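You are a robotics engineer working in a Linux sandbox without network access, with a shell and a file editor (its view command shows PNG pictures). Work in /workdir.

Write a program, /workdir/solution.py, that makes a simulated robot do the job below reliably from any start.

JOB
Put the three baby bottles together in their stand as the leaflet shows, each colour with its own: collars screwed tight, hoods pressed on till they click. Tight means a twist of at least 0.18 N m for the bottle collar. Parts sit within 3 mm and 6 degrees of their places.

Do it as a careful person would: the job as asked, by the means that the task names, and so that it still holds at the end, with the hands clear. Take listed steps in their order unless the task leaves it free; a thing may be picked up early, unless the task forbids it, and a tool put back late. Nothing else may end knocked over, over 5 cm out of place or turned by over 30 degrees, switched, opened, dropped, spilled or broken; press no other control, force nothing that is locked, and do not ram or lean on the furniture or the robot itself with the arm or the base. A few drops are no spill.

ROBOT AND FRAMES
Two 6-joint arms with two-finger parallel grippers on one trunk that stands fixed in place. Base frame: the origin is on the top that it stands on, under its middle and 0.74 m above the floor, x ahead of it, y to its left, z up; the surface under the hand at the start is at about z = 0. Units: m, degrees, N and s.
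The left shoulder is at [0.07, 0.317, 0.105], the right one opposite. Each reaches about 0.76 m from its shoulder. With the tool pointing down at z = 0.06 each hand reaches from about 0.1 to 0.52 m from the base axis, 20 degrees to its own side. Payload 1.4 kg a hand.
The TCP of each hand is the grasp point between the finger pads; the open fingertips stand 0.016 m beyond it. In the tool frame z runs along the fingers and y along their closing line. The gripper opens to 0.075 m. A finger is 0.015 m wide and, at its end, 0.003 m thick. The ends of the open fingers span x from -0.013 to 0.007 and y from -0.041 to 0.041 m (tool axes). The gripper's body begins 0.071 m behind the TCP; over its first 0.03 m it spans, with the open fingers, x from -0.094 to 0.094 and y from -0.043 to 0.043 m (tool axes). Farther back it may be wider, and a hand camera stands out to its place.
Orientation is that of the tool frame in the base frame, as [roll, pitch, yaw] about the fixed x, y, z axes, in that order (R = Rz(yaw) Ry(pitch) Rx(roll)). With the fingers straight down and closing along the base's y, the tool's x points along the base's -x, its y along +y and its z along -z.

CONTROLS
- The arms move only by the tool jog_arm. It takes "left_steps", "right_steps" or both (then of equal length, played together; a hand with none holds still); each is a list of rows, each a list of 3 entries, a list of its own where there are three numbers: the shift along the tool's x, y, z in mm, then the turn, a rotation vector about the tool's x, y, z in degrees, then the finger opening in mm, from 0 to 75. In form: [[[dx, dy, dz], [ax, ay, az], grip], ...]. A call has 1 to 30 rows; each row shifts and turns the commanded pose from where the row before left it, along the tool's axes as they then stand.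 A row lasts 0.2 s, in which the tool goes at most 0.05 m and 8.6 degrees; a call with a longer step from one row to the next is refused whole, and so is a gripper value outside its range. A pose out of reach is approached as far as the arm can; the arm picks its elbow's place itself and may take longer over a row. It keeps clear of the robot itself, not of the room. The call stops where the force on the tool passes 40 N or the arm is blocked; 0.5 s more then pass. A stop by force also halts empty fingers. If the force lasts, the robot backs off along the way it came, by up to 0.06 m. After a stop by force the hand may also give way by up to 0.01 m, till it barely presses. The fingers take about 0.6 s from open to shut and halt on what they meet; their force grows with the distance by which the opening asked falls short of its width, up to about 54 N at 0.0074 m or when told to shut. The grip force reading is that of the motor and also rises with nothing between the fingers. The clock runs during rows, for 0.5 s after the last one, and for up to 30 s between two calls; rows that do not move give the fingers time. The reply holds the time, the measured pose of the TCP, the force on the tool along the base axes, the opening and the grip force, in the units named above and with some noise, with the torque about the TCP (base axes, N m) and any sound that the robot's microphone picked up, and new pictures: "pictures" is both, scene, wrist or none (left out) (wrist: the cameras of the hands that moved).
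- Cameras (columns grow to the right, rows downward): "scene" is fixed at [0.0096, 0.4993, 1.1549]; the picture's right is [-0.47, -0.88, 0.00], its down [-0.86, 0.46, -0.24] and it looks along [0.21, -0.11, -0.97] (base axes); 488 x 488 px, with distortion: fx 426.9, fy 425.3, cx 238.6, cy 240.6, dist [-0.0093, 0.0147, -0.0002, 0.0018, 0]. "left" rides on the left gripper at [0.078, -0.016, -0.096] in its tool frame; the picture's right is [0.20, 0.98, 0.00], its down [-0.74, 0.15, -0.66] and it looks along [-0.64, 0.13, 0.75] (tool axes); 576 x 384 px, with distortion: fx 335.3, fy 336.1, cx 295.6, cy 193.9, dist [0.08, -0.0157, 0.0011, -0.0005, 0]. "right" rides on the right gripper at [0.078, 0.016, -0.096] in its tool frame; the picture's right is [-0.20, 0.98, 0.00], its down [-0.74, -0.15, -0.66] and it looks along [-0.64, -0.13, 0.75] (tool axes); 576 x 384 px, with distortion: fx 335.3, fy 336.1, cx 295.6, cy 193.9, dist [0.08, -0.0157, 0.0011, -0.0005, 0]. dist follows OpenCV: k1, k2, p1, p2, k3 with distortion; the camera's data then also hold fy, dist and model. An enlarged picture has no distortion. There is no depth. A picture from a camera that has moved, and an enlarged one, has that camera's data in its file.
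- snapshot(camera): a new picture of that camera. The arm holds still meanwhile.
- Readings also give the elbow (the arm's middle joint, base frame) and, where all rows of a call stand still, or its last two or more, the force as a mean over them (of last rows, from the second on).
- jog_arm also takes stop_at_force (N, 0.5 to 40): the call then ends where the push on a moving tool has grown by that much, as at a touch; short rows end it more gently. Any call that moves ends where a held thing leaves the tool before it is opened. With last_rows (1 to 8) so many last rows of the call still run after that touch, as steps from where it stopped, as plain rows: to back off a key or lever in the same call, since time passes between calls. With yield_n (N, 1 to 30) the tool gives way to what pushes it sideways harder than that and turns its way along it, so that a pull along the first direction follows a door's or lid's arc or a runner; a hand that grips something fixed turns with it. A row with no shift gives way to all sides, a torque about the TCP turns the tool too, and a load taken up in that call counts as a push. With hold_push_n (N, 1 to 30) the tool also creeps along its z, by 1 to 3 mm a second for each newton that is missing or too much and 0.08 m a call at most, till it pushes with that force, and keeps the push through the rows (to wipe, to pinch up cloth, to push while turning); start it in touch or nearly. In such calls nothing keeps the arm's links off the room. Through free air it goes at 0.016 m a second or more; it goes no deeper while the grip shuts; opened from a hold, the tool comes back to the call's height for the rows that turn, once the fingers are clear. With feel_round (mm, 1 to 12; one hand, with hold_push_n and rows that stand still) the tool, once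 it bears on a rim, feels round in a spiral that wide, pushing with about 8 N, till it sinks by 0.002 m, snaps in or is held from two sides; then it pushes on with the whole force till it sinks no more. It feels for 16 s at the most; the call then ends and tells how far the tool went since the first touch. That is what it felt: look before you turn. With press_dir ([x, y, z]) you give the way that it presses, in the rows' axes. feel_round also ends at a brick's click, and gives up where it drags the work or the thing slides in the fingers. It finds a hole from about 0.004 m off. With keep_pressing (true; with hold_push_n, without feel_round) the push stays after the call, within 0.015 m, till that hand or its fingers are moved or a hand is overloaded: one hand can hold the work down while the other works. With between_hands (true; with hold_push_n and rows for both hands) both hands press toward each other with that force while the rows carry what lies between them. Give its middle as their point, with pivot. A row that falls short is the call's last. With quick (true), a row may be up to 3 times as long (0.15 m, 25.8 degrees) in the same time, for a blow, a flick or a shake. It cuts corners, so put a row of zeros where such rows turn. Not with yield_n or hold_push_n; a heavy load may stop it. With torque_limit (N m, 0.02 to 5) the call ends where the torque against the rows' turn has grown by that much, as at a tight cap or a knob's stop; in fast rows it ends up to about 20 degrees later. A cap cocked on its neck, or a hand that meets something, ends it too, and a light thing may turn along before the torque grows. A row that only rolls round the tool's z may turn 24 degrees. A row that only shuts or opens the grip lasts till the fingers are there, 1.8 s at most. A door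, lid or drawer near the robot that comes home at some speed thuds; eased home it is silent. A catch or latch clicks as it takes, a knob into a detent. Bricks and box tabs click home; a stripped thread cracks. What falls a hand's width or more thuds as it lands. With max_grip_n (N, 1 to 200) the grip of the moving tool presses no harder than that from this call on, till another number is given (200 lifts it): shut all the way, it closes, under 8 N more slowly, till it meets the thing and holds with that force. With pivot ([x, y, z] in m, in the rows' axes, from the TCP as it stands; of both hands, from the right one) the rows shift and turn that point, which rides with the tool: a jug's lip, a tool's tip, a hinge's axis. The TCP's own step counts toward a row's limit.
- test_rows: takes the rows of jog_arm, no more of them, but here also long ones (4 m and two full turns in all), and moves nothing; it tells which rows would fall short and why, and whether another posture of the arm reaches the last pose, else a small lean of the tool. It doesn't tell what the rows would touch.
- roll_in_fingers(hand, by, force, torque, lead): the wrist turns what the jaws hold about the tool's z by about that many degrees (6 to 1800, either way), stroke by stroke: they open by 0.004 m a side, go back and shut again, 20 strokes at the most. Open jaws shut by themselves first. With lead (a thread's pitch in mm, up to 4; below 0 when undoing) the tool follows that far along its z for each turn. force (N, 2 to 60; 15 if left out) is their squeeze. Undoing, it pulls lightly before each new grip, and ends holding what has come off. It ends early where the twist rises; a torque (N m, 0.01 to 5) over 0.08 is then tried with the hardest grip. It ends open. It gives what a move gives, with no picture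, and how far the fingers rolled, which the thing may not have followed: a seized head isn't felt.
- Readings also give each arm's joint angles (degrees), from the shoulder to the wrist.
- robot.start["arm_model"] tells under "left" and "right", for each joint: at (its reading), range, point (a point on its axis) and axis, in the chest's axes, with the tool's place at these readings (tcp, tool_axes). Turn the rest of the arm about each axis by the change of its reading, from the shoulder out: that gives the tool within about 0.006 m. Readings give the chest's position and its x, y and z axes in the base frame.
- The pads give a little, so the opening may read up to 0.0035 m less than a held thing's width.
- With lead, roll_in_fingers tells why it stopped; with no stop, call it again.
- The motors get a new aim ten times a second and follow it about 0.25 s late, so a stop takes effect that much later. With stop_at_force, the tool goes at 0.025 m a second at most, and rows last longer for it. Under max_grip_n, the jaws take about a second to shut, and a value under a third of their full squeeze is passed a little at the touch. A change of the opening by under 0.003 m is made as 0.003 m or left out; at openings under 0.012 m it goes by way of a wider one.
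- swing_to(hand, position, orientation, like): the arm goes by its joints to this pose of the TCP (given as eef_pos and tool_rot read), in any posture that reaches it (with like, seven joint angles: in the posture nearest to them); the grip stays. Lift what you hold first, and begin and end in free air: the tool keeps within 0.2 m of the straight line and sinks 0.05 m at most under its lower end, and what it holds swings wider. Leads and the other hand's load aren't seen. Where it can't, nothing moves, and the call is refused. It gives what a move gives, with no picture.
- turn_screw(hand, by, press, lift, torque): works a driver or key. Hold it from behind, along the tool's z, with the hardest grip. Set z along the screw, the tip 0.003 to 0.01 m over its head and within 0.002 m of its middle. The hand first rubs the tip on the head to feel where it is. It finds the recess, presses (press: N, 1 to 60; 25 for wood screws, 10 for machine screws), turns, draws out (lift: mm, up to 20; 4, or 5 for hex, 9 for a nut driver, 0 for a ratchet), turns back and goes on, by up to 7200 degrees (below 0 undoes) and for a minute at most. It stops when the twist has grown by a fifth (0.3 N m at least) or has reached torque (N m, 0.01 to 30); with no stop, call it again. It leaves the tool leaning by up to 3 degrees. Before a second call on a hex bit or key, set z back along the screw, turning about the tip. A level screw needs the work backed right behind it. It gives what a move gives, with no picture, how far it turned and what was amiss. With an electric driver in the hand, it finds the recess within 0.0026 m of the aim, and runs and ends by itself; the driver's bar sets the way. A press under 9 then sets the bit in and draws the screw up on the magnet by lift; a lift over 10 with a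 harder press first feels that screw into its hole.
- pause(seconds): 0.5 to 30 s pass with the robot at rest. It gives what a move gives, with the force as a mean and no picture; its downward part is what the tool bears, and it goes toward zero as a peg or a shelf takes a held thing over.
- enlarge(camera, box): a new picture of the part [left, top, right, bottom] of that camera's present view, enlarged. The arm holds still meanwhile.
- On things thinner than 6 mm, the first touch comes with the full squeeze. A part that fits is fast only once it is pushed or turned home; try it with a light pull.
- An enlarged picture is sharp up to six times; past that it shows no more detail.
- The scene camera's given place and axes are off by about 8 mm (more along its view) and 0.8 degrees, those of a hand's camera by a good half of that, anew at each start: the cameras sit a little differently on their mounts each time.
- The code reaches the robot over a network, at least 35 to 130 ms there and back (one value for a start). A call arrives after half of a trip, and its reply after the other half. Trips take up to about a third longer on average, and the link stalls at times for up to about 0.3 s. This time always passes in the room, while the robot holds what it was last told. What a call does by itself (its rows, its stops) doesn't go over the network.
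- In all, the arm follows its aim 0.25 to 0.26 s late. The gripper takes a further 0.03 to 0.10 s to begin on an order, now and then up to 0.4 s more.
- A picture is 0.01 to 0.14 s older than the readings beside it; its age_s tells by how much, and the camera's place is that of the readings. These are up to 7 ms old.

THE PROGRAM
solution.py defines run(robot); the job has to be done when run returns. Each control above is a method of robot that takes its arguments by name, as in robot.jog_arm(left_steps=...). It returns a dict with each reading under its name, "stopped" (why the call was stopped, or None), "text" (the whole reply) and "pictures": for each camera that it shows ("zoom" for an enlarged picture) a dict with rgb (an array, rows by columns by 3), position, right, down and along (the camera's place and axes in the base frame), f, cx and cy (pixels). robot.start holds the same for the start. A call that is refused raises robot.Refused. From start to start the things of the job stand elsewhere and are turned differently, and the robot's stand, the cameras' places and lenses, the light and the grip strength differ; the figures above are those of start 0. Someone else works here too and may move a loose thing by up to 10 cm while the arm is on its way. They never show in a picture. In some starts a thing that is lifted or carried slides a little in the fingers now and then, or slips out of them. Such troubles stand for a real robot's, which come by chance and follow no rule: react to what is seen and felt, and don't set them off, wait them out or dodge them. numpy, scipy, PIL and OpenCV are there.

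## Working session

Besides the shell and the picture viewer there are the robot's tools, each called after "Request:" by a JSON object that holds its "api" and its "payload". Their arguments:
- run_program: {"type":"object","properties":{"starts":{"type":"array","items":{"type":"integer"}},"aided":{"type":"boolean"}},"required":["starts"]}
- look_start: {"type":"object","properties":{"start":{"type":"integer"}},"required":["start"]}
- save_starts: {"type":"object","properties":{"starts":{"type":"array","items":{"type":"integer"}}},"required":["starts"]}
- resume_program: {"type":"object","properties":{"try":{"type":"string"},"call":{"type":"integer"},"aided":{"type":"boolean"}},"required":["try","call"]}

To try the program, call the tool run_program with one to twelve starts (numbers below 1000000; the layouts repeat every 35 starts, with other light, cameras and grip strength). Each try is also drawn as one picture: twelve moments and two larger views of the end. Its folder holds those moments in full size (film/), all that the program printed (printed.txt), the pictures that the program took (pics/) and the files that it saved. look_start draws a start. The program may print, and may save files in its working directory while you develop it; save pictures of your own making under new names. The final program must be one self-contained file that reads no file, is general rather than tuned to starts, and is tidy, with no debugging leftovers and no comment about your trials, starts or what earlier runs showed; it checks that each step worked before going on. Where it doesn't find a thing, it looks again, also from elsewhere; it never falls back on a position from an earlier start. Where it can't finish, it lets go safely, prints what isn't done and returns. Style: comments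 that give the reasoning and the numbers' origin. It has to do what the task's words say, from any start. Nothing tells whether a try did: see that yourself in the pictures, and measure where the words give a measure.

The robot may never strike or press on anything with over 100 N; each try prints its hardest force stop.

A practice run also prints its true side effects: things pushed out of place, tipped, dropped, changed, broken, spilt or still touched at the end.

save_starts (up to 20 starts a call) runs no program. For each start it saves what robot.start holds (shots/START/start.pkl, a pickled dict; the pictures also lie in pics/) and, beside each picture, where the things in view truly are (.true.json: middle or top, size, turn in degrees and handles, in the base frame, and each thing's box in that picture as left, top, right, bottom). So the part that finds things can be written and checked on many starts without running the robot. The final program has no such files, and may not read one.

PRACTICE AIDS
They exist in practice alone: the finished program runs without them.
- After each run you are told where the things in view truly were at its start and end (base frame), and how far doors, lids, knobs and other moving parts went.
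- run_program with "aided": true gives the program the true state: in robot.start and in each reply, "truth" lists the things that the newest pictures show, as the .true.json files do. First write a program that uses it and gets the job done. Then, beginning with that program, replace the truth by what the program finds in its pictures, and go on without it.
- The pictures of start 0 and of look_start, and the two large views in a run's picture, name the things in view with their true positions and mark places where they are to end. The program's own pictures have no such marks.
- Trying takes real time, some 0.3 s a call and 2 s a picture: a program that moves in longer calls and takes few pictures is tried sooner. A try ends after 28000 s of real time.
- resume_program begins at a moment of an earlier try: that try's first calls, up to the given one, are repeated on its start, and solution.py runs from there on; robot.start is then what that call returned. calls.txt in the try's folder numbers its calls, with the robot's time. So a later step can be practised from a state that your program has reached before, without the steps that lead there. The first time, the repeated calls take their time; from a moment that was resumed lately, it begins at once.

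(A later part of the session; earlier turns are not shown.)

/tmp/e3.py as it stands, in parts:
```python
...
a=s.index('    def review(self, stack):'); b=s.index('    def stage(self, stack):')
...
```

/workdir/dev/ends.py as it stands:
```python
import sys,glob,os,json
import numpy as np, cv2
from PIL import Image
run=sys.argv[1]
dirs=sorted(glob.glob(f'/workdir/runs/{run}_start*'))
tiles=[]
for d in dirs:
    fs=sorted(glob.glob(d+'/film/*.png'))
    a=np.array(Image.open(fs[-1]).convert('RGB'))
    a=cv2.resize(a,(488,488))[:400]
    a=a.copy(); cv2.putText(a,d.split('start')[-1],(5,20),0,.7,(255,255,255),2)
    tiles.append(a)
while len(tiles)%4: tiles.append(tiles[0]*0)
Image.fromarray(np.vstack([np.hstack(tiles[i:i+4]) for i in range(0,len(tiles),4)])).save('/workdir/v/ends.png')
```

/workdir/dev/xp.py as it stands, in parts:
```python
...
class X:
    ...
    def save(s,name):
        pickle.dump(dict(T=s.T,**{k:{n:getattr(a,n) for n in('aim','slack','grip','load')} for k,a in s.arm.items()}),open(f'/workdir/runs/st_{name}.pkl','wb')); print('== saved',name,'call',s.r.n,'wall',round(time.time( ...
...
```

Request:
{"api": "run_program", "payload": {"starts": [4001,4004,4007,4010,4013,4016,4019,4022,4025,4028,4031,4034]}}

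```text
start 4001: the program ran to its end; ended at 1307 s after 784 calls; force stops 0; side effects: none; picture: runs/072_start4001/film.png
truly, at the start (base frame, m): bottle stand middle [0.354, -0.032, 0.016], turned 65.0 degrees; baby bottle middle [0.317, 0.387, 0.063], turned 102.0 degrees; bottle vent middle [0.318, 0.271, 0.02], turned -27.0 degrees; bottle teat middle [0.123, 0.18, 0.019], turned -125.0 degrees; baby bottle middle [0.454, 0.333, 0.063], turned -169.0 degrees; bottle vent middle [0.375, 0.273, 0.05], turned -90.0 degrees; bottle teat middle [0.426, 0.215, 0.027], turned -175.0 degrees; baby bottle middle [0.257, 0.177, 0.063], turned 80.0 degrees; bottle vent middle [0.514, 0.257, 0.02], turned 15.0 degrees; bottle teat middle [0.551, 0.356, 0.023], turned -17.0 degrees; bottle collar middle [0.381, -0.288, 0.022], turned -19.0 degrees; teat hood middle [0.375, -0.478, 0.03], turned 2.0 degrees; bottle collar middle [0.215, -0.348, 0.022], turned -116.0 degrees; teat hood middle [0.468, -0.34, 0.032], turned -83.0 degrees; bottle collar middle [0.383, -0.374, 0.022], turned 37.0 degrees; teat hood middle [0.285, -0.445, 0.032], turned -136.0 degrees
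truly, at the end (base frame, m): bottle stand middle [0.354, -0.032, 0.016], turned 65.0 degrees; baby bottle middle [0.317, -0.111, 0.064], turned -48.0 degrees; baby bottle middle [0.355, -0.033, 0.064], turned 112.0 degrees; bottle vent middle [0.393, 0.048, 0.09], turned 115.0 degrees; bottle teat middle [0.355, -0.033, 0.146], turned 120.0 degrees; baby bottle middle [0.392, 0.047, 0.064], turned -96.0 degrees; bottle teat middle [0.393, 0.048, 0.146], turned -170.0 degrees; bottle collar middle [0.317, -0.111, 0.12], turned -131.0 degrees; teat hood middle [0.317, -0.111, 0.15], turned 100.0 degrees; bottle collar middle [0.355, -0.033, 0.12], turned 85.0 degrees; teat hood middle [0.355, -0.033, 0.15], turned -40.0 degrees; bottle collar middle [0.392, 0.047, 0.12], turned -104.0 degrees; teat hood middle [0.392, 0.047, 0.15], turned -110.0 degrees; drying board middle [0.055, 0.71, 0.004], turned -90.0 degrees; yellow towel middle [0.284, 0.696, 0.015], its own corners [[0.179, 0.569, 0.001], [0.37, 0.578, 0.002], [0.381, 0.819, 0.001], [0.188, 0.813, 0.001]], 33% lying open; drying board middle [0.361, -0.351, 0.004], turned -79.0 degrees
green bottle placed
pink bottle placed
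yellow bottle placed
blue vent placed
blue vent placed
blue vent placed
beige teat placed
trouble: the grip on the beige teat failed at 9 mm
beige teat placed
beige teat placed
green collar placed
pink collar placed
yellow collar placed
green collar tight
pink collar tight
yellow collar tight
green hood placed
pink hood placed
yellow hood placed
green hood clicked
pink hood clicked
yellow hood clicked
green bottle done
pink bottle done
yellow bottle done

start 4004: the program ran to its end; ended at 1221 s after 723 calls; force stops 0; side effects: none; picture: runs/072_start4004/film.png
truly, at the start (base frame, m): bottle stand middle [0.4, -0.225, 0.016], turned -39.0 degrees; baby bottle middle [0.419, 0.285, 0.026], turned -4.0 degrees; bottle vent middle [0.103, 0.129, 0.012], turned -26.0 degrees; baby bottle middle [0.514, 0.148, 0.063], turned 78.0 degrees; bottle vent middle [0.427, 0.114, 0.02], turned 151.0 degrees; bottle teat middle [0.404, -0.051, 0.023], turned 167.0 degrees; baby bottle middle [0.304, 0.128, 0.063], turned -146.0 degrees; bottle vent middle [0.494, 0.227, 0.017], turned 31.0 degrees; bottle teat middle [0.483, -0.025, 0.027], turned -87.0 degrees; bottle collar middle [0.464, -0.609, 0.022], turned 30.0 degrees; teat hood middle [0.491, -0.436, 0.032], turned 118.0 degrees; bottle collar middle [0.148, -0.651, 0.014], turned -19.0 degrees; teat hood middle [0.33, -0.684, 0.028], turned -165.0 degrees; bottle collar middle [0.379, -0.515, 0.022], turned 56.0 degrees; teat hood middle [0.274, -0.567, 0.032], turned 77.0 degrees; drying board middle [0.375, 0.085, 0.022], turned -90.0 degrees
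truly, at the end (base frame, m): bottle stand middle [0.401, -0.225, 0.016], turned -39.0 degrees; baby bottle middle [0.332, -0.168, 0.064], turned -176.0 degrees; bottle vent middle [0.47, -0.28, 0.09], turned 114.0 degrees; baby bottle middle [0.401, -0.224, 0.064], turned -50.0 degrees; bottle vent middle [0.402, -0.224, 0.09], turned -4.0 degrees; baby bottle middle [0.469, -0.28, 0.064], turned 138.0 degrees; bottle vent middle [0.332, -0.168, 0.09], turned -50.0 degrees; bottle collar middle [0.332, -0.168, 0.12], turned -64.0 degrees; teat hood middle [0.332, -0.168, 0.15], turned 135.0 degrees; bottle collar middle [0.401, -0.224, 0.12], turned -110.0 degrees; teat hood middle [0.401, -0.224, 0.15], turned -81.0 degrees; bottle collar middle [0.469, -0.28, 0.12], turned -19.0 degrees; teat hood middle [0.469, -0.28, 0.15], turned 118.0 degrees; drip dish middle [0.095, 0.465, 0.023], turned -90.0 degrees; drip grid middle [0.095, 0.562, 0.017], turned -90.0 degrees; drying board middle [0.055, 0.51, 0.004], turned -90.0 degrees
green bottle placed
pink bottle placed
yellow bottle placed
blue vent placed
blue vent placed
blue vent placed
beige teat placed
beige teat placed
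beige teat placed
green collar placed
pink collar placed
yellow collar placed
green collar tight
pink collar tight
yellow collar tight
green hood placed
pink hood placed
yellow hood placed
green hood clicked
pink hood clicked
yellow hood clicked
green bottle done
pink bottle done
yellow bottle done

start 4007: the program ran to its end; ended at 1455 s after 813 calls; force stops 0; side effects: none; picture: runs/072_start4007/film.png
truly, at the start (base frame, m): bottle stand middle [0.347, 0.172, 0.016], turned -180.0 degrees; baby bottle middle [0.441, 0.477, 0.063], turned -100.0 degrees; bottle vent middle [0.311, 0.438, 0.02], turned -98.0 degrees; bottle teat middle [0.158, 0.409, 0.019], turned 33.0 degrees; baby bottle middle [0.622, 0.484, 0.026], turned -82.0 degrees; bottle vent middle [0.447, 0.301, 0.02], turned -41.0 degrees; bottle teat middle [0.324, 0.335, 0.027], turned 77.0 degrees; baby bottle middle [0.292, 0.585, 0.026], turned 6.0 degrees; bottle vent middle [0.454, 0.374, 0.02], turned 20.0 degrees; bottle teat middle [0.527, 0.295, 0.027], turned -19.0 degrees; bottle collar middle [0.529, -0.218, 0.022], turned 62.0 degrees; teat hood middle [0.388, -0.333, 0.032], turned -35.0 degrees; bottle collar middle [0.297, -0.204, 0.022], turned 25.0 degrees; teat hood middle [0.477, -0.332, 0.032], turned -19.0 degrees; bottle collar middle [0.368, -0.11, 0.019], turned 167.0 degrees; teat hood middle [0.222, -0.345, 0.029], turned 142.0 degrees
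truly, at the end (base frame, m): bottle stand middle [0.348, 0.171, 0.016], turned -180.0 degrees; baby bottle middle [0.436, 0.171, 0.064], turned -163.0 degrees; baby bottle middle [0.349, 0.171, 0.064], turned -113.0 degrees; baby bottle middle [0.26, 0.171, 0.064], turned 14.0 degrees; bottle collar middle [0.436, 0.171, 0.12], turned 3.0 degrees; teat hood middle [0.436, 0.171, 0.15], turned 29.0 degrees; bottle collar middle [0.349, 0.171, 0.12], turned -45.0 degrees; teat hood middle [0.349, 0.171, 0.15], turned 65.0 degrees; bottle collar middle [0.26, 0.171, 0.12], turned 115.0 degrees; teat hood middle [0.26, 0.171, 0.15], turned -72.0 degrees; drip dish middle [0.095, 0.765, 0.023], turned -90.0 degrees; wooden knob middle [0.008, 0.765, 0.028], turned -90.0 degrees; drying board middle [0.377, 0.384, 0.022], turned -90.0 degrees; drying board middle [0.055, 0.81, 0.004], turned -90.0 degrees; drying board middle [0.383, -0.245, 0.004], turned -91.0 degrees; yellow towel middle [0.284, 0.796, 0.015], its own corners [[0.179, 0.669, 0.001], [0.37, 0.678, 0.002], [0.381, 0.919, 0.001], [0.188, 0.913, 0.001]], 33% lying open
pink bottle placed
green bottle placed
yellow bottle placed
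blue vent placed
blue vent placed
blue vent placed
beige teat placed
beige teat placed
beige teat placed
green collar placed
yellow collar placed
pink collar placed
green collar tight
pink collar tight
yellow collar tight
green hood placed
trouble: the right arm was stopped in row 13 (right hand): the held thing left the tool; the commanded pose is now the measured one
yellow hood placed
pink hood placed
green hood clicked
pink hood clicked
yellow hood clicked
green bottle done
pink bottle done
yellow bottle done

start 4010: the program ran to its end; ended at 1269 s after 732 calls; force stops 0; side effects: none; picture: runs/072_start4010/film.png
truly, at the start (base frame, m): bottle stand middle [0.367, 0.23, 0.016], turned 109.0 degrees; baby bottle middle [0.254, 0.621, 0.063], turned -112.0 degrees; bottle vent middle [0.173, 0.495, 0.02], turned -118.0 degrees; bottle teat middle [0.069, 0.473, 0.019], turned 159.0 degrees; baby bottle middle [0.349, 0.637, 0.063], turned 124.0 degrees; bottle vent middle [0.399, 0.425, 0.016], turned 156.0 degrees; bottle teat middle [0.301, 0.406, 0.024], turned 3.0 degrees; baby bottle middle [0.024, 0.625, 0.026], turned -94.0 degrees; bottle vent middle [0.394, 0.54, 0.02], turned -115.0 degrees; bottle teat middle [0.233, 0.43, 0.027], turned 157.0 degrees; bottle collar middle [0.382, -0.095, 0.022], turned 122.0 degrees; teat hood middle [0.355, -0.184, 0.032], turned -76.0 degrees; bottle collar middle [0.082, -0.094, 0.018], turned -43.0 degrees; teat hood middle [0.284, 0.031, 0.032], turned 168.0 degrees; bottle collar middle [0.268, -0.057, 0.022], turned 135.0 degrees; teat hood middle [0.172, -0.075, 0.032], turned -125.0 degrees
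truly, at the end (base frame, m): bottle stand middle [0.368, 0.23, 0.016], turned 110.0 degrees; baby bottle middle [0.399, 0.147, 0.064], turned 144.0 degrees; bottle vent middle [0.34, 0.313, 0.09], turned 52.0 degrees; baby bottle middle [0.369, 0.23, 0.064], turned 18.0 degrees; baby bottle middle [0.339, 0.312, 0.064], turned 85.0 degrees; bottle collar middle [0.399, 0.147, 0.12], turned 38.0 degrees; teat hood middle [0.399, 0.147, 0.15], turned -66.0 degrees; bottle collar middle [0.369, 0.23, 0.12], turned 49.0 degrees; teat hood middle [0.369, 0.23, 0.15], turned -149.0 degrees; bottle collar middle [0.339, 0.312, 0.12], turned 94.0 degrees; teat hood middle [0.339, 0.312, 0.15], turned -48.0 degrees; drying board middle [0.276, 0.536, 0.022], turned -90.0 degrees
green bottle placed
pink bottle placed
yellow bottle placed
blue vent placed
blue vent placed
blue vent placed
beige teat placed
beige teat placed
beige teat placed
green collar placed
pink collar placed
yellow collar placed
green collar tight
pink collar tight
yellow collar tight
green hood placed
pink hood placed
yellow hood placed
green hood clicked
pink hood clicked
yellow hood clicked
green bottle done
pink bottle done
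yellow bottle done

start 4013: the program ran to its end; ended at 1353 s after 778 calls; force stops 0; side effects: none; picture: runs/072_start4013/film.png
truly, at the start (base frame, m): bottle stand middle [0.375, 0.157, 0.016], turned 94.0 degrees; baby bottle middle [0.366, 0.688, 0.026], turned -177.0 degrees; bottle vent middle [0.211, 0.423, 0.016], turned -133.0 degrees; bottle teat middle [0.228, 0.375, 0.027], turned -179.0 degrees; baby bottle middle [0.363, 0.518, 0.063], turned -77.0 degrees; bottle vent middle [0.49, 0.622, 0.017], turned -52.0 degrees; bottle teat middle [0.433, 0.368, 0.027], turned 59.0 degrees; baby bottle middle [0.139, 0.5, 0.026], turned 98.0 degrees; bottle vent middle [0.493, 0.478, 0.02], turned -139.0 degrees; bottle teat middle [0.518, 0.353, 0.023], turned 169.0 degrees; bottle collar middle [0.49, -0.027, 0.02], turned -180.0 degrees; teat hood middle [0.508, -0.266, 0.028], turned -95.0 degrees; bottle collar middle [0.231, -0.128, 0.022], turned -172.0 degrees; teat hood middle [0.426, -0.164, 0.032], turned -15.0 degrees; bottle collar middle [0.349, -0.067, 0.022], turned 12.0 degrees; teat hood middle [0.204, -0.224, 0.032], turned 150.0 degrees
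truly, at the end (base frame, m): bottle stand middle [0.376, 0.157, 0.016], turned 94.0 degrees; baby bottle middle [0.383, 0.069, 0.064], turned 173.0 degrees; baby bottle middle [0.376, 0.157, 0.064], turned 179.0 degrees; baby bottle middle [0.37, 0.245, 0.064], turned 105.0 degrees; bottle collar middle [0.383, 0.069, 0.12], turned 59.0 degrees; teat hood middle [0.383, 0.069, 0.15], turned -22.0 degrees; bottle collar middle [0.376, 0.157, 0.12], turned 128.0 degrees; teat hood middle [0.376, 0.157, 0.15], turned 16.0 degrees; bottle collar middle [0.37, 0.245, 0.12], turned -53.0 degrees; teat hood middle [0.37, 0.245, 0.15], turned 174.0 degrees; drying board middle [0.375, 0.485, 0.022], turned -90.0 degrees; drip dish middle [0.095, 0.865, 0.023], turned -90.0 degrees; wooden knob middle [0.008, 0.865, 0.028], turned -90.0 degrees
green bottle placed
trouble: the left arm was stopped in row 7 (left hand): the held thing left the tool; the commanded pose is now the measured one
pink bottle placed
yellow bottle placed
blue vent placed
blue vent placed
blue vent placed
beige teat placed
beige teat placed
beige teat placed
green collar placed
pink collar placed
yellow collar placed
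green collar tight
pink collar tight
yellow collar tight
green hood placed
pink hood placed
yellow hood placed
green hood clicked
pink hood clicked
yellow hood clicked
green bottle done
pink bottle done
yellow bottle done

start 4016: the program ran to its end; ended at 1546 s after 864 calls; force stops 1, the hardest at 40 N; side effects: none; picture: runs/072_start4016/film.png
truly, at the start (base frame, m): bottle stand middle [0.328, -0.014, 0.016], turned 39.0 degrees; baby bottle middle [0.352, 0.487, 0.026], turned 2.0 degrees; bottle vent middle [0.196, 0.304, 0.012], turned 176.0 degrees; bottle teat middle [0.094, 0.151, 0.019], turned -35.0 degrees; baby bottle middle [0.438, 0.361, 0.063], turned 122.0 degrees; bottle vent middle [0.352, 0.251, 0.02], turned -141.0 degrees; bottle teat middle [0.53, 0.175, 0.027], turned -167.0 degrees; baby bottle middle [0.266, 0.48, 0.026], turned -2.0 degrees; bottle vent middle [0.523, 0.287, 0.016], turned 81.0 degrees; bottle teat middle [0.458, 0.205, 0.027], turned 54.0 degrees; bottle collar middle [0.543, -0.348, 0.022], turned 179.0 degrees; teat hood middle [0.404, -0.315, 0.032], turned -123.0 degrees; bottle collar middle [0.239, -0.24, 0.019], turned 85.0 degrees; teat hood middle [0.326, -0.396, 0.032], turned 111.0 degrees; bottle collar middle [0.439, -0.238, 0.019], turned 173.0 degrees; teat hood middle [0.212, -0.363, 0.029], turned -101.0 degrees
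truly, at the end (base frame, m): bottle stand middle [0.327, -0.013, 0.016], turned 38.0 degrees; baby bottle middle [0.259, -0.068, 0.064], turned 139.0 degrees; baby bottle middle [0.397, 0.041, 0.064], turned 100.0 degrees; bottle vent middle [0.259, -0.068, 0.09], turned -9.0 degrees; bottle collar middle [0.259, -0.068, 0.12], turned 95.0 degrees; teat hood middle [0.259, -0.068, 0.15], turned 52.0 degrees; teat hood middle [0.328, -0.013, 0.15], turned 144.0 degrees; bottle collar middle [0.397, 0.041, 0.12], turned 4.0 degrees; teat hood middle [0.397, 0.041, 0.15], turned 159.0 degrees; drip dish middle [0.095, 0.665, 0.023], turned -90.0 degrees; wooden knob middle [0.008, 0.665, 0.028], turned -90.0 degrees; drying board middle [0.055, 0.71, 0.004], turned -90.0 degrees; yellow towel middle [0.284, 0.695, 0.014], its own corners [[0.159, 0.567, 0.001], [0.37, 0.578, 0.002], [0.381, 0.819, 0.001], [0.188, 0.813, 0.001]], 34% lying open; drying board middle [0.384, -0.368, 0.004], turned -93.0 degrees; drying board middle [0.375, 0.285, 0.022], turned -90.0 degrees
green bottle placed
pink bottle placed
yellow bottle placed
blue vent placed
blue vent placed
blue vent placed
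beige teat placed
trouble: the grip on the beige teat failed at 9 mm
trouble: the beige teat is no longer where it was
beige teat placed
beige teat placed
green collar placed
pink collar placed
yellow collar placed
green collar tight
pink collar tight
yellow collar tight
green hood placed
trouble: the right arm was stopped in row 7 (right hand): the held thing left the tool; the commanded pose is now the measured one
yellow hood placed
pink hood placed
green hood clicked
pink hood clicked
yellow hood clicked
green bottle done
pink bottle done
yellow bottle done

start 4019: the program ran to its end; ended at 1507 s after 881 calls; force stops 0; side effects: none; picture: runs/072_start4019/film.png
truly, at the start (base frame, m): bottle stand middle [0.378, 0.036, 0.016], turned -4.0 degrees; baby bottle middle [0.375, 0.45, 0.063], turned -90.0 degrees; bottle vent middle [0.182, 0.323, 0.012], turned -134.0 degrees; baby bottle middle [0.439, 0.287, 0.063], turned -126.0 degrees; bottle vent middle [0.375, 0.373, 0.05], turned -90.0 degrees; bottle teat middle [0.549, 0.33, 0.023], turned 72.0 degrees; baby bottle middle [0.302, 0.479, 0.063], turned 171.0 degrees; bottle vent middle [0.534, 0.405, 0.017], turned -161.0 degrees; bottle teat middle [0.521, 0.256, 0.024], turned -147.0 degrees; teat hood middle [0.34, -0.348, 0.032], turned 61.0 degrees; bottle collar middle [0.238, -0.163, 0.022], turned -15.0 degrees; teat hood middle [0.422, -0.276, 0.032], turned 92.0 degrees; bottle collar middle [0.471, -0.367, 0.022], turned -161.0 degrees; teat hood middle [0.256, -0.309, 0.032], turned 172.0 degrees; drying board middle [0.346, -0.253, 0.004], turned -99.0 degrees; drying board middle [0.375, 0.385, 0.022], turned -90.0 degrees
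truly, at the end (base frame, m): bottle stand middle [0.379, 0.036, 0.016], turned -4.0 degrees; baby bottle middle [0.292, 0.042, 0.064], turned -139.0 degrees; bottle teat middle [0.291, 0.042, 0.146], turned 74.0 degrees; baby bottle middle [0.379, 0.037, 0.064], turned 150.0 degrees; bottle vent middle [0.467, 0.031, 0.09], turned -110.0 degrees; bottle teat middle [0.467, 0.031, 0.146], turned -175.0 degrees; baby bottle middle [0.467, 0.031, 0.064], turned 76.0 degrees; bottle vent middle [0.378, 0.037, 0.09], turned 18.0 degrees; bottle teat middle [0.378, 0.037, 0.146], turned -68.0 degrees; bottle collar middle [0.292, 0.042, 0.12], turned -174.0 degrees; teat hood middle [0.292, 0.042, 0.15], turned 152.0 degrees; bottle collar middle [0.379, 0.037, 0.12], turned -107.0 degrees; teat hood middle [0.379, 0.037, 0.15], turned 138.0 degrees; bottle collar middle [0.467, 0.031, 0.12], turned 86.0 degrees; teat hood middle [0.467, 0.031, 0.15], turned 121.0 degrees; drip dish middle [0.095, 0.765, 0.023], turned -90.0 degrees
green bottle placed
pink bottle placed
yellow bottle placed
blue vent placed
blue vent placed
trouble: the left arm was stopped in row 7 (left hand): the held thing left the tool; the commanded pose is now the measured one
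blue vent placed
trouble: the left arm was stopped in row 6 (left hand): the held thing left the tool; the commanded pose is now the measured one
beige teat placed
beige teat placed
beige teat placed
green collar placed
pink collar placed
yellow collar placed
green collar tight
pink collar tight
yellow collar tight
green hood placed
pink hood placed
yellow hood placed
green hood clicked
pink hood clicked
yellow hood clicked
green bottle done
pink bottle done
yellow bottle done

start 4022: the program ran to its end; ended at 1282 s after 753 calls; force stops 0; side effects: none; picture: runs/072_start4022/film.png
truly, at the start (base frame, m): bottle stand middle [0.406, 0.252, 0.016], turned 50.0 degrees; baby bottle middle [0.341, 0.601, 0.063], turned -114.0 degrees; bottle vent middle [0.228, 0.591, 0.016], turned -78.0 degrees; bottle teat middle [0.103, 0.585, 0.019], turned 147.0 degrees; baby bottle middle [0.615, 0.696, 0.026], turned 90.0 degrees; bottle vent middle [0.484, 0.494, 0.02], turned -66.0 degrees; bottle teat middle [0.341, 0.508, 0.027], turned 77.0 degrees; baby bottle middle [0.269, 0.38, 0.026], turned -7.0 degrees; bottle vent middle [0.513, 0.583, 0.02], turned -154.0 degrees; bottle teat middle [0.444, 0.67, 0.027], turned 109.0 degrees; bottle collar middle [0.467, -0.022, 0.022], turned 170.0 degrees; teat hood middle [0.473, -0.176, 0.028], turned 38.0 degrees; bottle collar middle [0.159, -0.048, 0.014], turned 65.0 degrees; teat hood middle [0.368, -0.16, 0.032], turned 19.0 degrees; bottle collar middle [0.326, 0.013, 0.022], turned 100.0 degrees; teat hood middle [0.269, -0.166, 0.032], turned -164.0 degrees
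truly, at the end (base frame, m): bottle stand middle [0.407, 0.252, 0.016], turned 50.0 degrees; baby bottle middle [0.35, 0.185, 0.064], turned 1.0 degrees; teat hood middle [0.35, 0.185, 0.15], turned 157.0 degrees; teat hood middle [0.408, 0.251, 0.15], turned 55.0 degrees; teat hood middle [0.465, 0.319, 0.15], turned -86.0 degrees; drying board middle [0.375, 0.585, 0.022], turned -90.0 degrees
pink bottle placed
yellow bottle placed
green bottle placed
blue vent placed
blue vent placed
blue vent placed
beige teat placed
beige teat placed
beige teat placed
green collar placed
pink collar placed
yellow collar placed
green collar tight
pink collar tight
yellow collar tight
green hood placed
pink hood placed
yellow hood placed
green hood clicked
pink hood clicked
yellow hood clicked
green bottle done
pink bottle done
yellow bottle done

start 4025: the program ran to its end; ended at 1285 s after 753 calls; force stops 0; side effects: none; picture: runs/072_start4025/film.png
truly, at the start (base frame, m): bottle stand middle [0.337, 0.267, 0.016], turned 121.0 degrees; baby bottle middle [0.331, 0.673, 0.063], turned 135.0 degrees; bottle vent middle [0.236, 0.507, 0.02], turned -145.0 degrees; bottle teat middle [0.188, 0.723, 0.023], turned -23.0 degrees; baby bottle middle [0.569, 0.601, 0.026], turned 82.0 degrees; bottle vent middle [0.307, 0.524, 0.02], turned 27.0 degrees; bottle teat middle [0.427, 0.466, 0.027], turned 158.0 degrees; baby bottle middle [0.089, 0.481, 0.055], turned -1.0 degrees; bottle teat middle [0.4, 0.543, 0.027], turned -141.0 degrees; bottle collar middle [0.457, 0.007, 0.022], turned -13.0 degrees; bottle collar middle [0.163, -0.026, 0.02], turned 31.0 degrees; teat hood middle [0.405, -0.125, 0.032], turned -81.0 degrees;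 bottle collar middle [0.325, 0.0, 0.022], turned -107.0 degrees; teat hood middle [0.245, -0.059, 0.032], turned -102.0 degrees; drying board middle [0.325, 0.585, 0.022], turned -90.0 degrees; drying board middle [0.329, -0.047, 0.004], turned -92.0 degrees
truly, at the end (base frame, m): bottle stand middle [0.337, 0.267, 0.016], turned 121.0 degrees; baby bottle middle [0.383, 0.192, 0.064], turned 45.0 degrees; baby bottle middle [0.337, 0.267, 0.064], turned 124.0 degrees; baby bottle middle [0.292, 0.343, 0.064], turned 114.0 degrees; bottle vent middle [0.383, 0.192, 0.09], turned 121.0 degrees; bottle collar middle [0.383, 0.192, 0.12], turned -102.0 degrees; teat hood middle [0.383, 0.192, 0.15], turned -164.0 degrees; bottle collar middle [0.337, 0.267, 0.12], turned 60.0 degrees; teat hood middle [0.337, 0.267, 0.15], turned -40.0 degrees; bottle collar middle [0.292, 0.343, 0.12], turned 80.0 degrees; teat hood middle [0.292, 0.343, 0.15], turned -27.0 degrees; drying board middle [0.33, 0.589, 0.022], turned -89.0 degrees
pink bottle placed
yellow bottle placed
green bottle placed
blue vent placed
blue vent placed
blue vent placed
beige teat placed
beige teat placed
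beige teat placed
green collar placed
pink collar placed
yellow collar placed
green collar tight
pink collar tight
yellow collar tight
green hood placed
pink hood placed
yellow hood placed
green hood clicked
pink hood clicked
yellow hood clicked
green bottle done
pink bottle done
yellow bottle done

start 4028: the program ran to its end; ended at 1228 s after 768 calls; force stops 0; side effects: none; picture: runs/072_start4028/film.png
truly, at the start (base frame, m): bottle stand middle [0.36, 0.314, 0.016], turned -13.0 degrees; baby bottle middle [0.412, 0.64, 0.063], turned 19.0 degrees; bottle vent middle [0.222, 0.485, 0.016], turned -101.0 degrees; bottle teat middle [0.205, 0.667, 0.023], turned 18.0 degrees; baby bottle middle [0.486, 0.648, 0.063], turned -92.0 degrees; bottle vent middle [0.559, 0.589, 0.017], turned -142.0 degrees; bottle teat middle [0.329, 0.718, 0.024], turned 109.0 degrees; baby bottle middle [0.074, 0.458, 0.055], turned 178.0 degrees; bottle vent middle [0.445, 0.783, 0.012], turned -147.0 degrees; bottle teat middle [0.452, 0.504, 0.027], turned -115.0 degrees; bottle collar middle [0.524, 0.059, 0.022], turned 92.0 degrees; teat hood middle [0.344, -0.173, 0.029], turned 89.0 degrees; bottle collar middle [0.224, 0.062, 0.021], turned 26.0 degrees; teat hood middle [0.41, -0.169, 0.03], turned 1.0 degrees; bottle collar middle [0.419, 0.04, 0.022], turned -160.0 degrees; teat hood middle [0.239, -0.18, 0.028], turned 41.0 degrees
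truly, at the end (base frame, m): bottle stand middle [0.36, 0.314, 0.016], turned -13.0 degrees; baby bottle middle [0.275, 0.333, 0.064], turned -87.0 degrees; bottle vent middle [0.274, 0.334, 0.09], turned 50.0 degrees; baby bottle middle [0.36, 0.314, 0.064], turned -133.0 degrees; baby bottle middle [0.445, 0.294, 0.064], turned 119.0 degrees; bottle collar middle [0.275, 0.333, 0.12], turned 29.0 degrees; teat hood middle [0.275, 0.333, 0.15], turned -163.0 degrees; bottle collar middle [0.36, 0.314, 0.12], turned -100.0 degrees; teat hood middle [0.36, 0.314, 0.15], turned 80.0 degrees; bottle collar middle [0.445, 0.294, 0.12], turned 120.0 degrees; teat hood middle [0.445, 0.294, 0.15], turned 116.0 degrees; drying board middle [0.379, 0.586, 0.022], turned -92.0 degrees
green bottle placed
pink bottle placed
yellow bottle placed
blue vent placed
blue vent placed
blue vent placed
beige teat placed
beige teat placed
beige teat placed
green collar placed
pink collar placed
yellow collar placed
green collar tight
pink collar tight
yellow collar tight
pink hood placed
yellow hood placed
green hood placed
green hood clicked
pink hood clicked
yellow hood clicked
green bottle done
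pink bottle done
yellow bottle done

start 4031: the program ran to its end; ended at 1225 s after 734 calls; force stops 0; side effects: none; picture: runs/072_start4031/film.png
truly, at the start (base frame, m): bottle stand middle [0.356, 0.161, 0.016], turned -15.0 degrees; baby bottle middle [0.309, 0.604, 0.063], turned 172.0 degrees; bottle vent middle [0.144, 0.442, 0.016], turned -39.0 degrees; bottle teat middle [0.22, 0.522, 0.027], turned -142.0 degrees; baby bottle middle [0.43, 0.565, 0.063], turned -180.0 degrees; bottle vent middle [0.321, 0.485, 0.02], turned 79.0 degrees; bottle teat middle [0.293, 0.404, 0.027], turned -121.0 degrees; baby bottle middle [0.22, 0.626, 0.063], turned 13.0 degrees; bottle vent middle [0.442, 0.382, 0.017], turned 167.0 degrees; bottle teat middle [0.546, 0.491, 0.019], turned 38.0 degrees; bottle collar middle [0.365, -0.01, 0.022], turned -61.0 degrees; bottle collar middle [0.24, 0.031, 0.022], turned 24.0 degrees; teat hood middle [0.464, -0.182, 0.032], turned -51.0 degrees; bottle collar middle [0.501, -0.06, 0.019], turned -103.0 degrees; teat hood middle [0.175, -0.143, 0.032], turned -175.0 degrees; drying board middle [0.315, 0.511, 0.022], turned -88.0 degrees
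truly, at the end (base frame, m): bottle stand middle [0.357, 0.161, 0.016], turned -15.0 degrees; baby bottle middle [0.272, 0.183, 0.064], turned 71.0 degrees; bottle collar middle [0.272, 0.183, 0.12], turned -177.0 degrees; teat hood middle [0.272, 0.183, 0.15], turned 28.0 degrees; bottle collar middle [0.442, 0.138, 0.12], turned 149.0 degrees; teat hood middle [0.442, 0.138, 0.15], turned -94.0 degrees; drying board middle [0.315, 0.511, 0.022], turned -88.0 degrees
green bottle placed
pink bottle placed
yellow bottle placed
blue vent placed
blue vent placed
blue vent placed
trouble: the grip on the beige teat failed at 10 mm
beige teat placed
beige teat placed
beige teat placed
green collar placed
pink collar placed
yellow collar placed
green collar tight
pink collar tight
yellow collar tight
green hood placed
pink hood placed
yellow hood placed
green hood clicked
pink hood clicked
yellow hood clicked
green bottle done
pink bottle done
yellow bottle done

start 4034: the program ran to its end; ended at 1258 s after 741 calls; force stops 0; side effects: none; picture: runs/072_start4034/film.png
truly, at the start (base frame, m): bottle stand middle [0.418, -0.152, 0.016], turned 85.0 degrees; baby bottle middle [0.394, 0.231, 0.063], turned -41.0 degrees; bottle vent middle [0.191, 0.071, 0.017], turned 118.0 degrees; bottle teat middle [0.292, 0.31, 0.023], turned 79.0 degrees; baby bottle middle [0.499, 0.282, 0.063], turned 132.0 degrees; bottle vent middle [0.337, 0.123, 0.02], turned 58.0 degrees; bottle teat middle [0.339, 0.044, 0.024], turned -81.0 degrees; baby bottle middle [0.218, 0.377, 0.026], turned 178.0 degrees; bottle vent middle [0.48, 0.174, 0.02], turned 110.0 degrees; bottle teat middle [0.495, 0.073, 0.027], turned -52.0 degrees; bottle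 collar middle [0.493, -0.344, 0.022], turned -134.0 degrees; teat hood middle [0.329, -0.487, 0.032], turned -169.0 degrees; teat hood middle [0.391, -0.581, 0.029], turned -83.0 degrees; bottle collar middle [0.354, -0.367, 0.022], turned 30.0 degrees; teat hood middle [0.256, -0.36, 0.032], turned -87.0 degrees; drying board middle [0.37, 0.172, 0.022], turned -93.0 degrees
truly, at the end (base frame, m): bottle stand middle [0.418, -0.152, 0.016], turned 85.0 degrees; baby bottle middle [0.41, -0.24, 0.064], turned -60.0 degrees; bottle vent middle [0.426, -0.064, 0.09], turned 53.0 degrees; bottle teat middle [0.426, -0.064, 0.146], turned -71.0 degrees; baby bottle middle [0.418, -0.152, 0.064], turned 79.0 degrees; bottle vent middle [0.418, -0.152, 0.09], turned 2.0 degrees; bottle teat middle [0.41, -0.239, 0.146], turned -180.0 degrees; baby bottle middle [0.427, -0.064, 0.064], turned 72.0 degrees; bottle vent middle [0.41, -0.239, 0.09], turned 76.0 degrees; bottle teat middle [0.418, -0.152, 0.146], turned -89.0 degrees; bottle collar middle [0.41, -0.24, 0.12], turned 144.0 degrees; bottle collar middle [0.418, -0.152, 0.12], turned -113.0 degrees; teat hood middle [0.418, -0.152, 0.15], turned 11.0 degrees; bottle collar middle [0.427, -0.064, 0.12], turned -3.0 degrees; teat hood middle [0.427, -0.064, 0.15], turned -124.0 degrees; drip dish middle [0.095, 0.565, 0.023], turned -90.0 degrees
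green bottle placed
pink bottle placed
yellow bottle placed
blue vent placed
blue vent placed
blue vent placed
beige teat placed
beige teat placed
beige teat placed
green collar placed
pink collar placed
yellow collar placed
green collar tight
pink collar tight
yellow collar tight
green hood placed
pink hood placed
yellow hood placed
green hood clicked
pink hood clicked
yellow hood clicked
green bottle done
pink bottle done
yellow bottle done
```

```bash
cd /workdir && python3 dev/audit.py 072 "{4001:(0.354,-0.032,65),4004:(0.401,-0.225,-39),4007:(0.348,0.171,180),4010:(0.368,0.23,110),4013:(0.376,0.157,94),4016:(0.327,-0.013,38),4019:(0.379,0.036,-4),4022:(0.407,0.252,50),4025:(0.337,0.267,121),4028:(0.36,0.314,-13),4031:(0.357,0.161,-15),4034:(0.418,-0.152,85)}" a && python3 - <<'E'
from PIL import Image
im=Image.open('/workdir/v/a.png'); print(im.size)
for i in range(3):
    im.crop((0,i*4*283,im.size[0],min(im.size[1],(i+1)*4*283))).save(f'/workdir/v/a{i}.png')
E
python3 dev/ends.py 072; cmp solution.py old/solution_ctx21a.py && cmp solution.py runs/072_start4034/solution.py && echo same; grep -n -i -E "#.*(start [0-9]|trial|earlier run|debug|todo|practice)" solution.py; wc -l solution.py
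```

```text
(1920, 3396)
same
2381 solution.py
```

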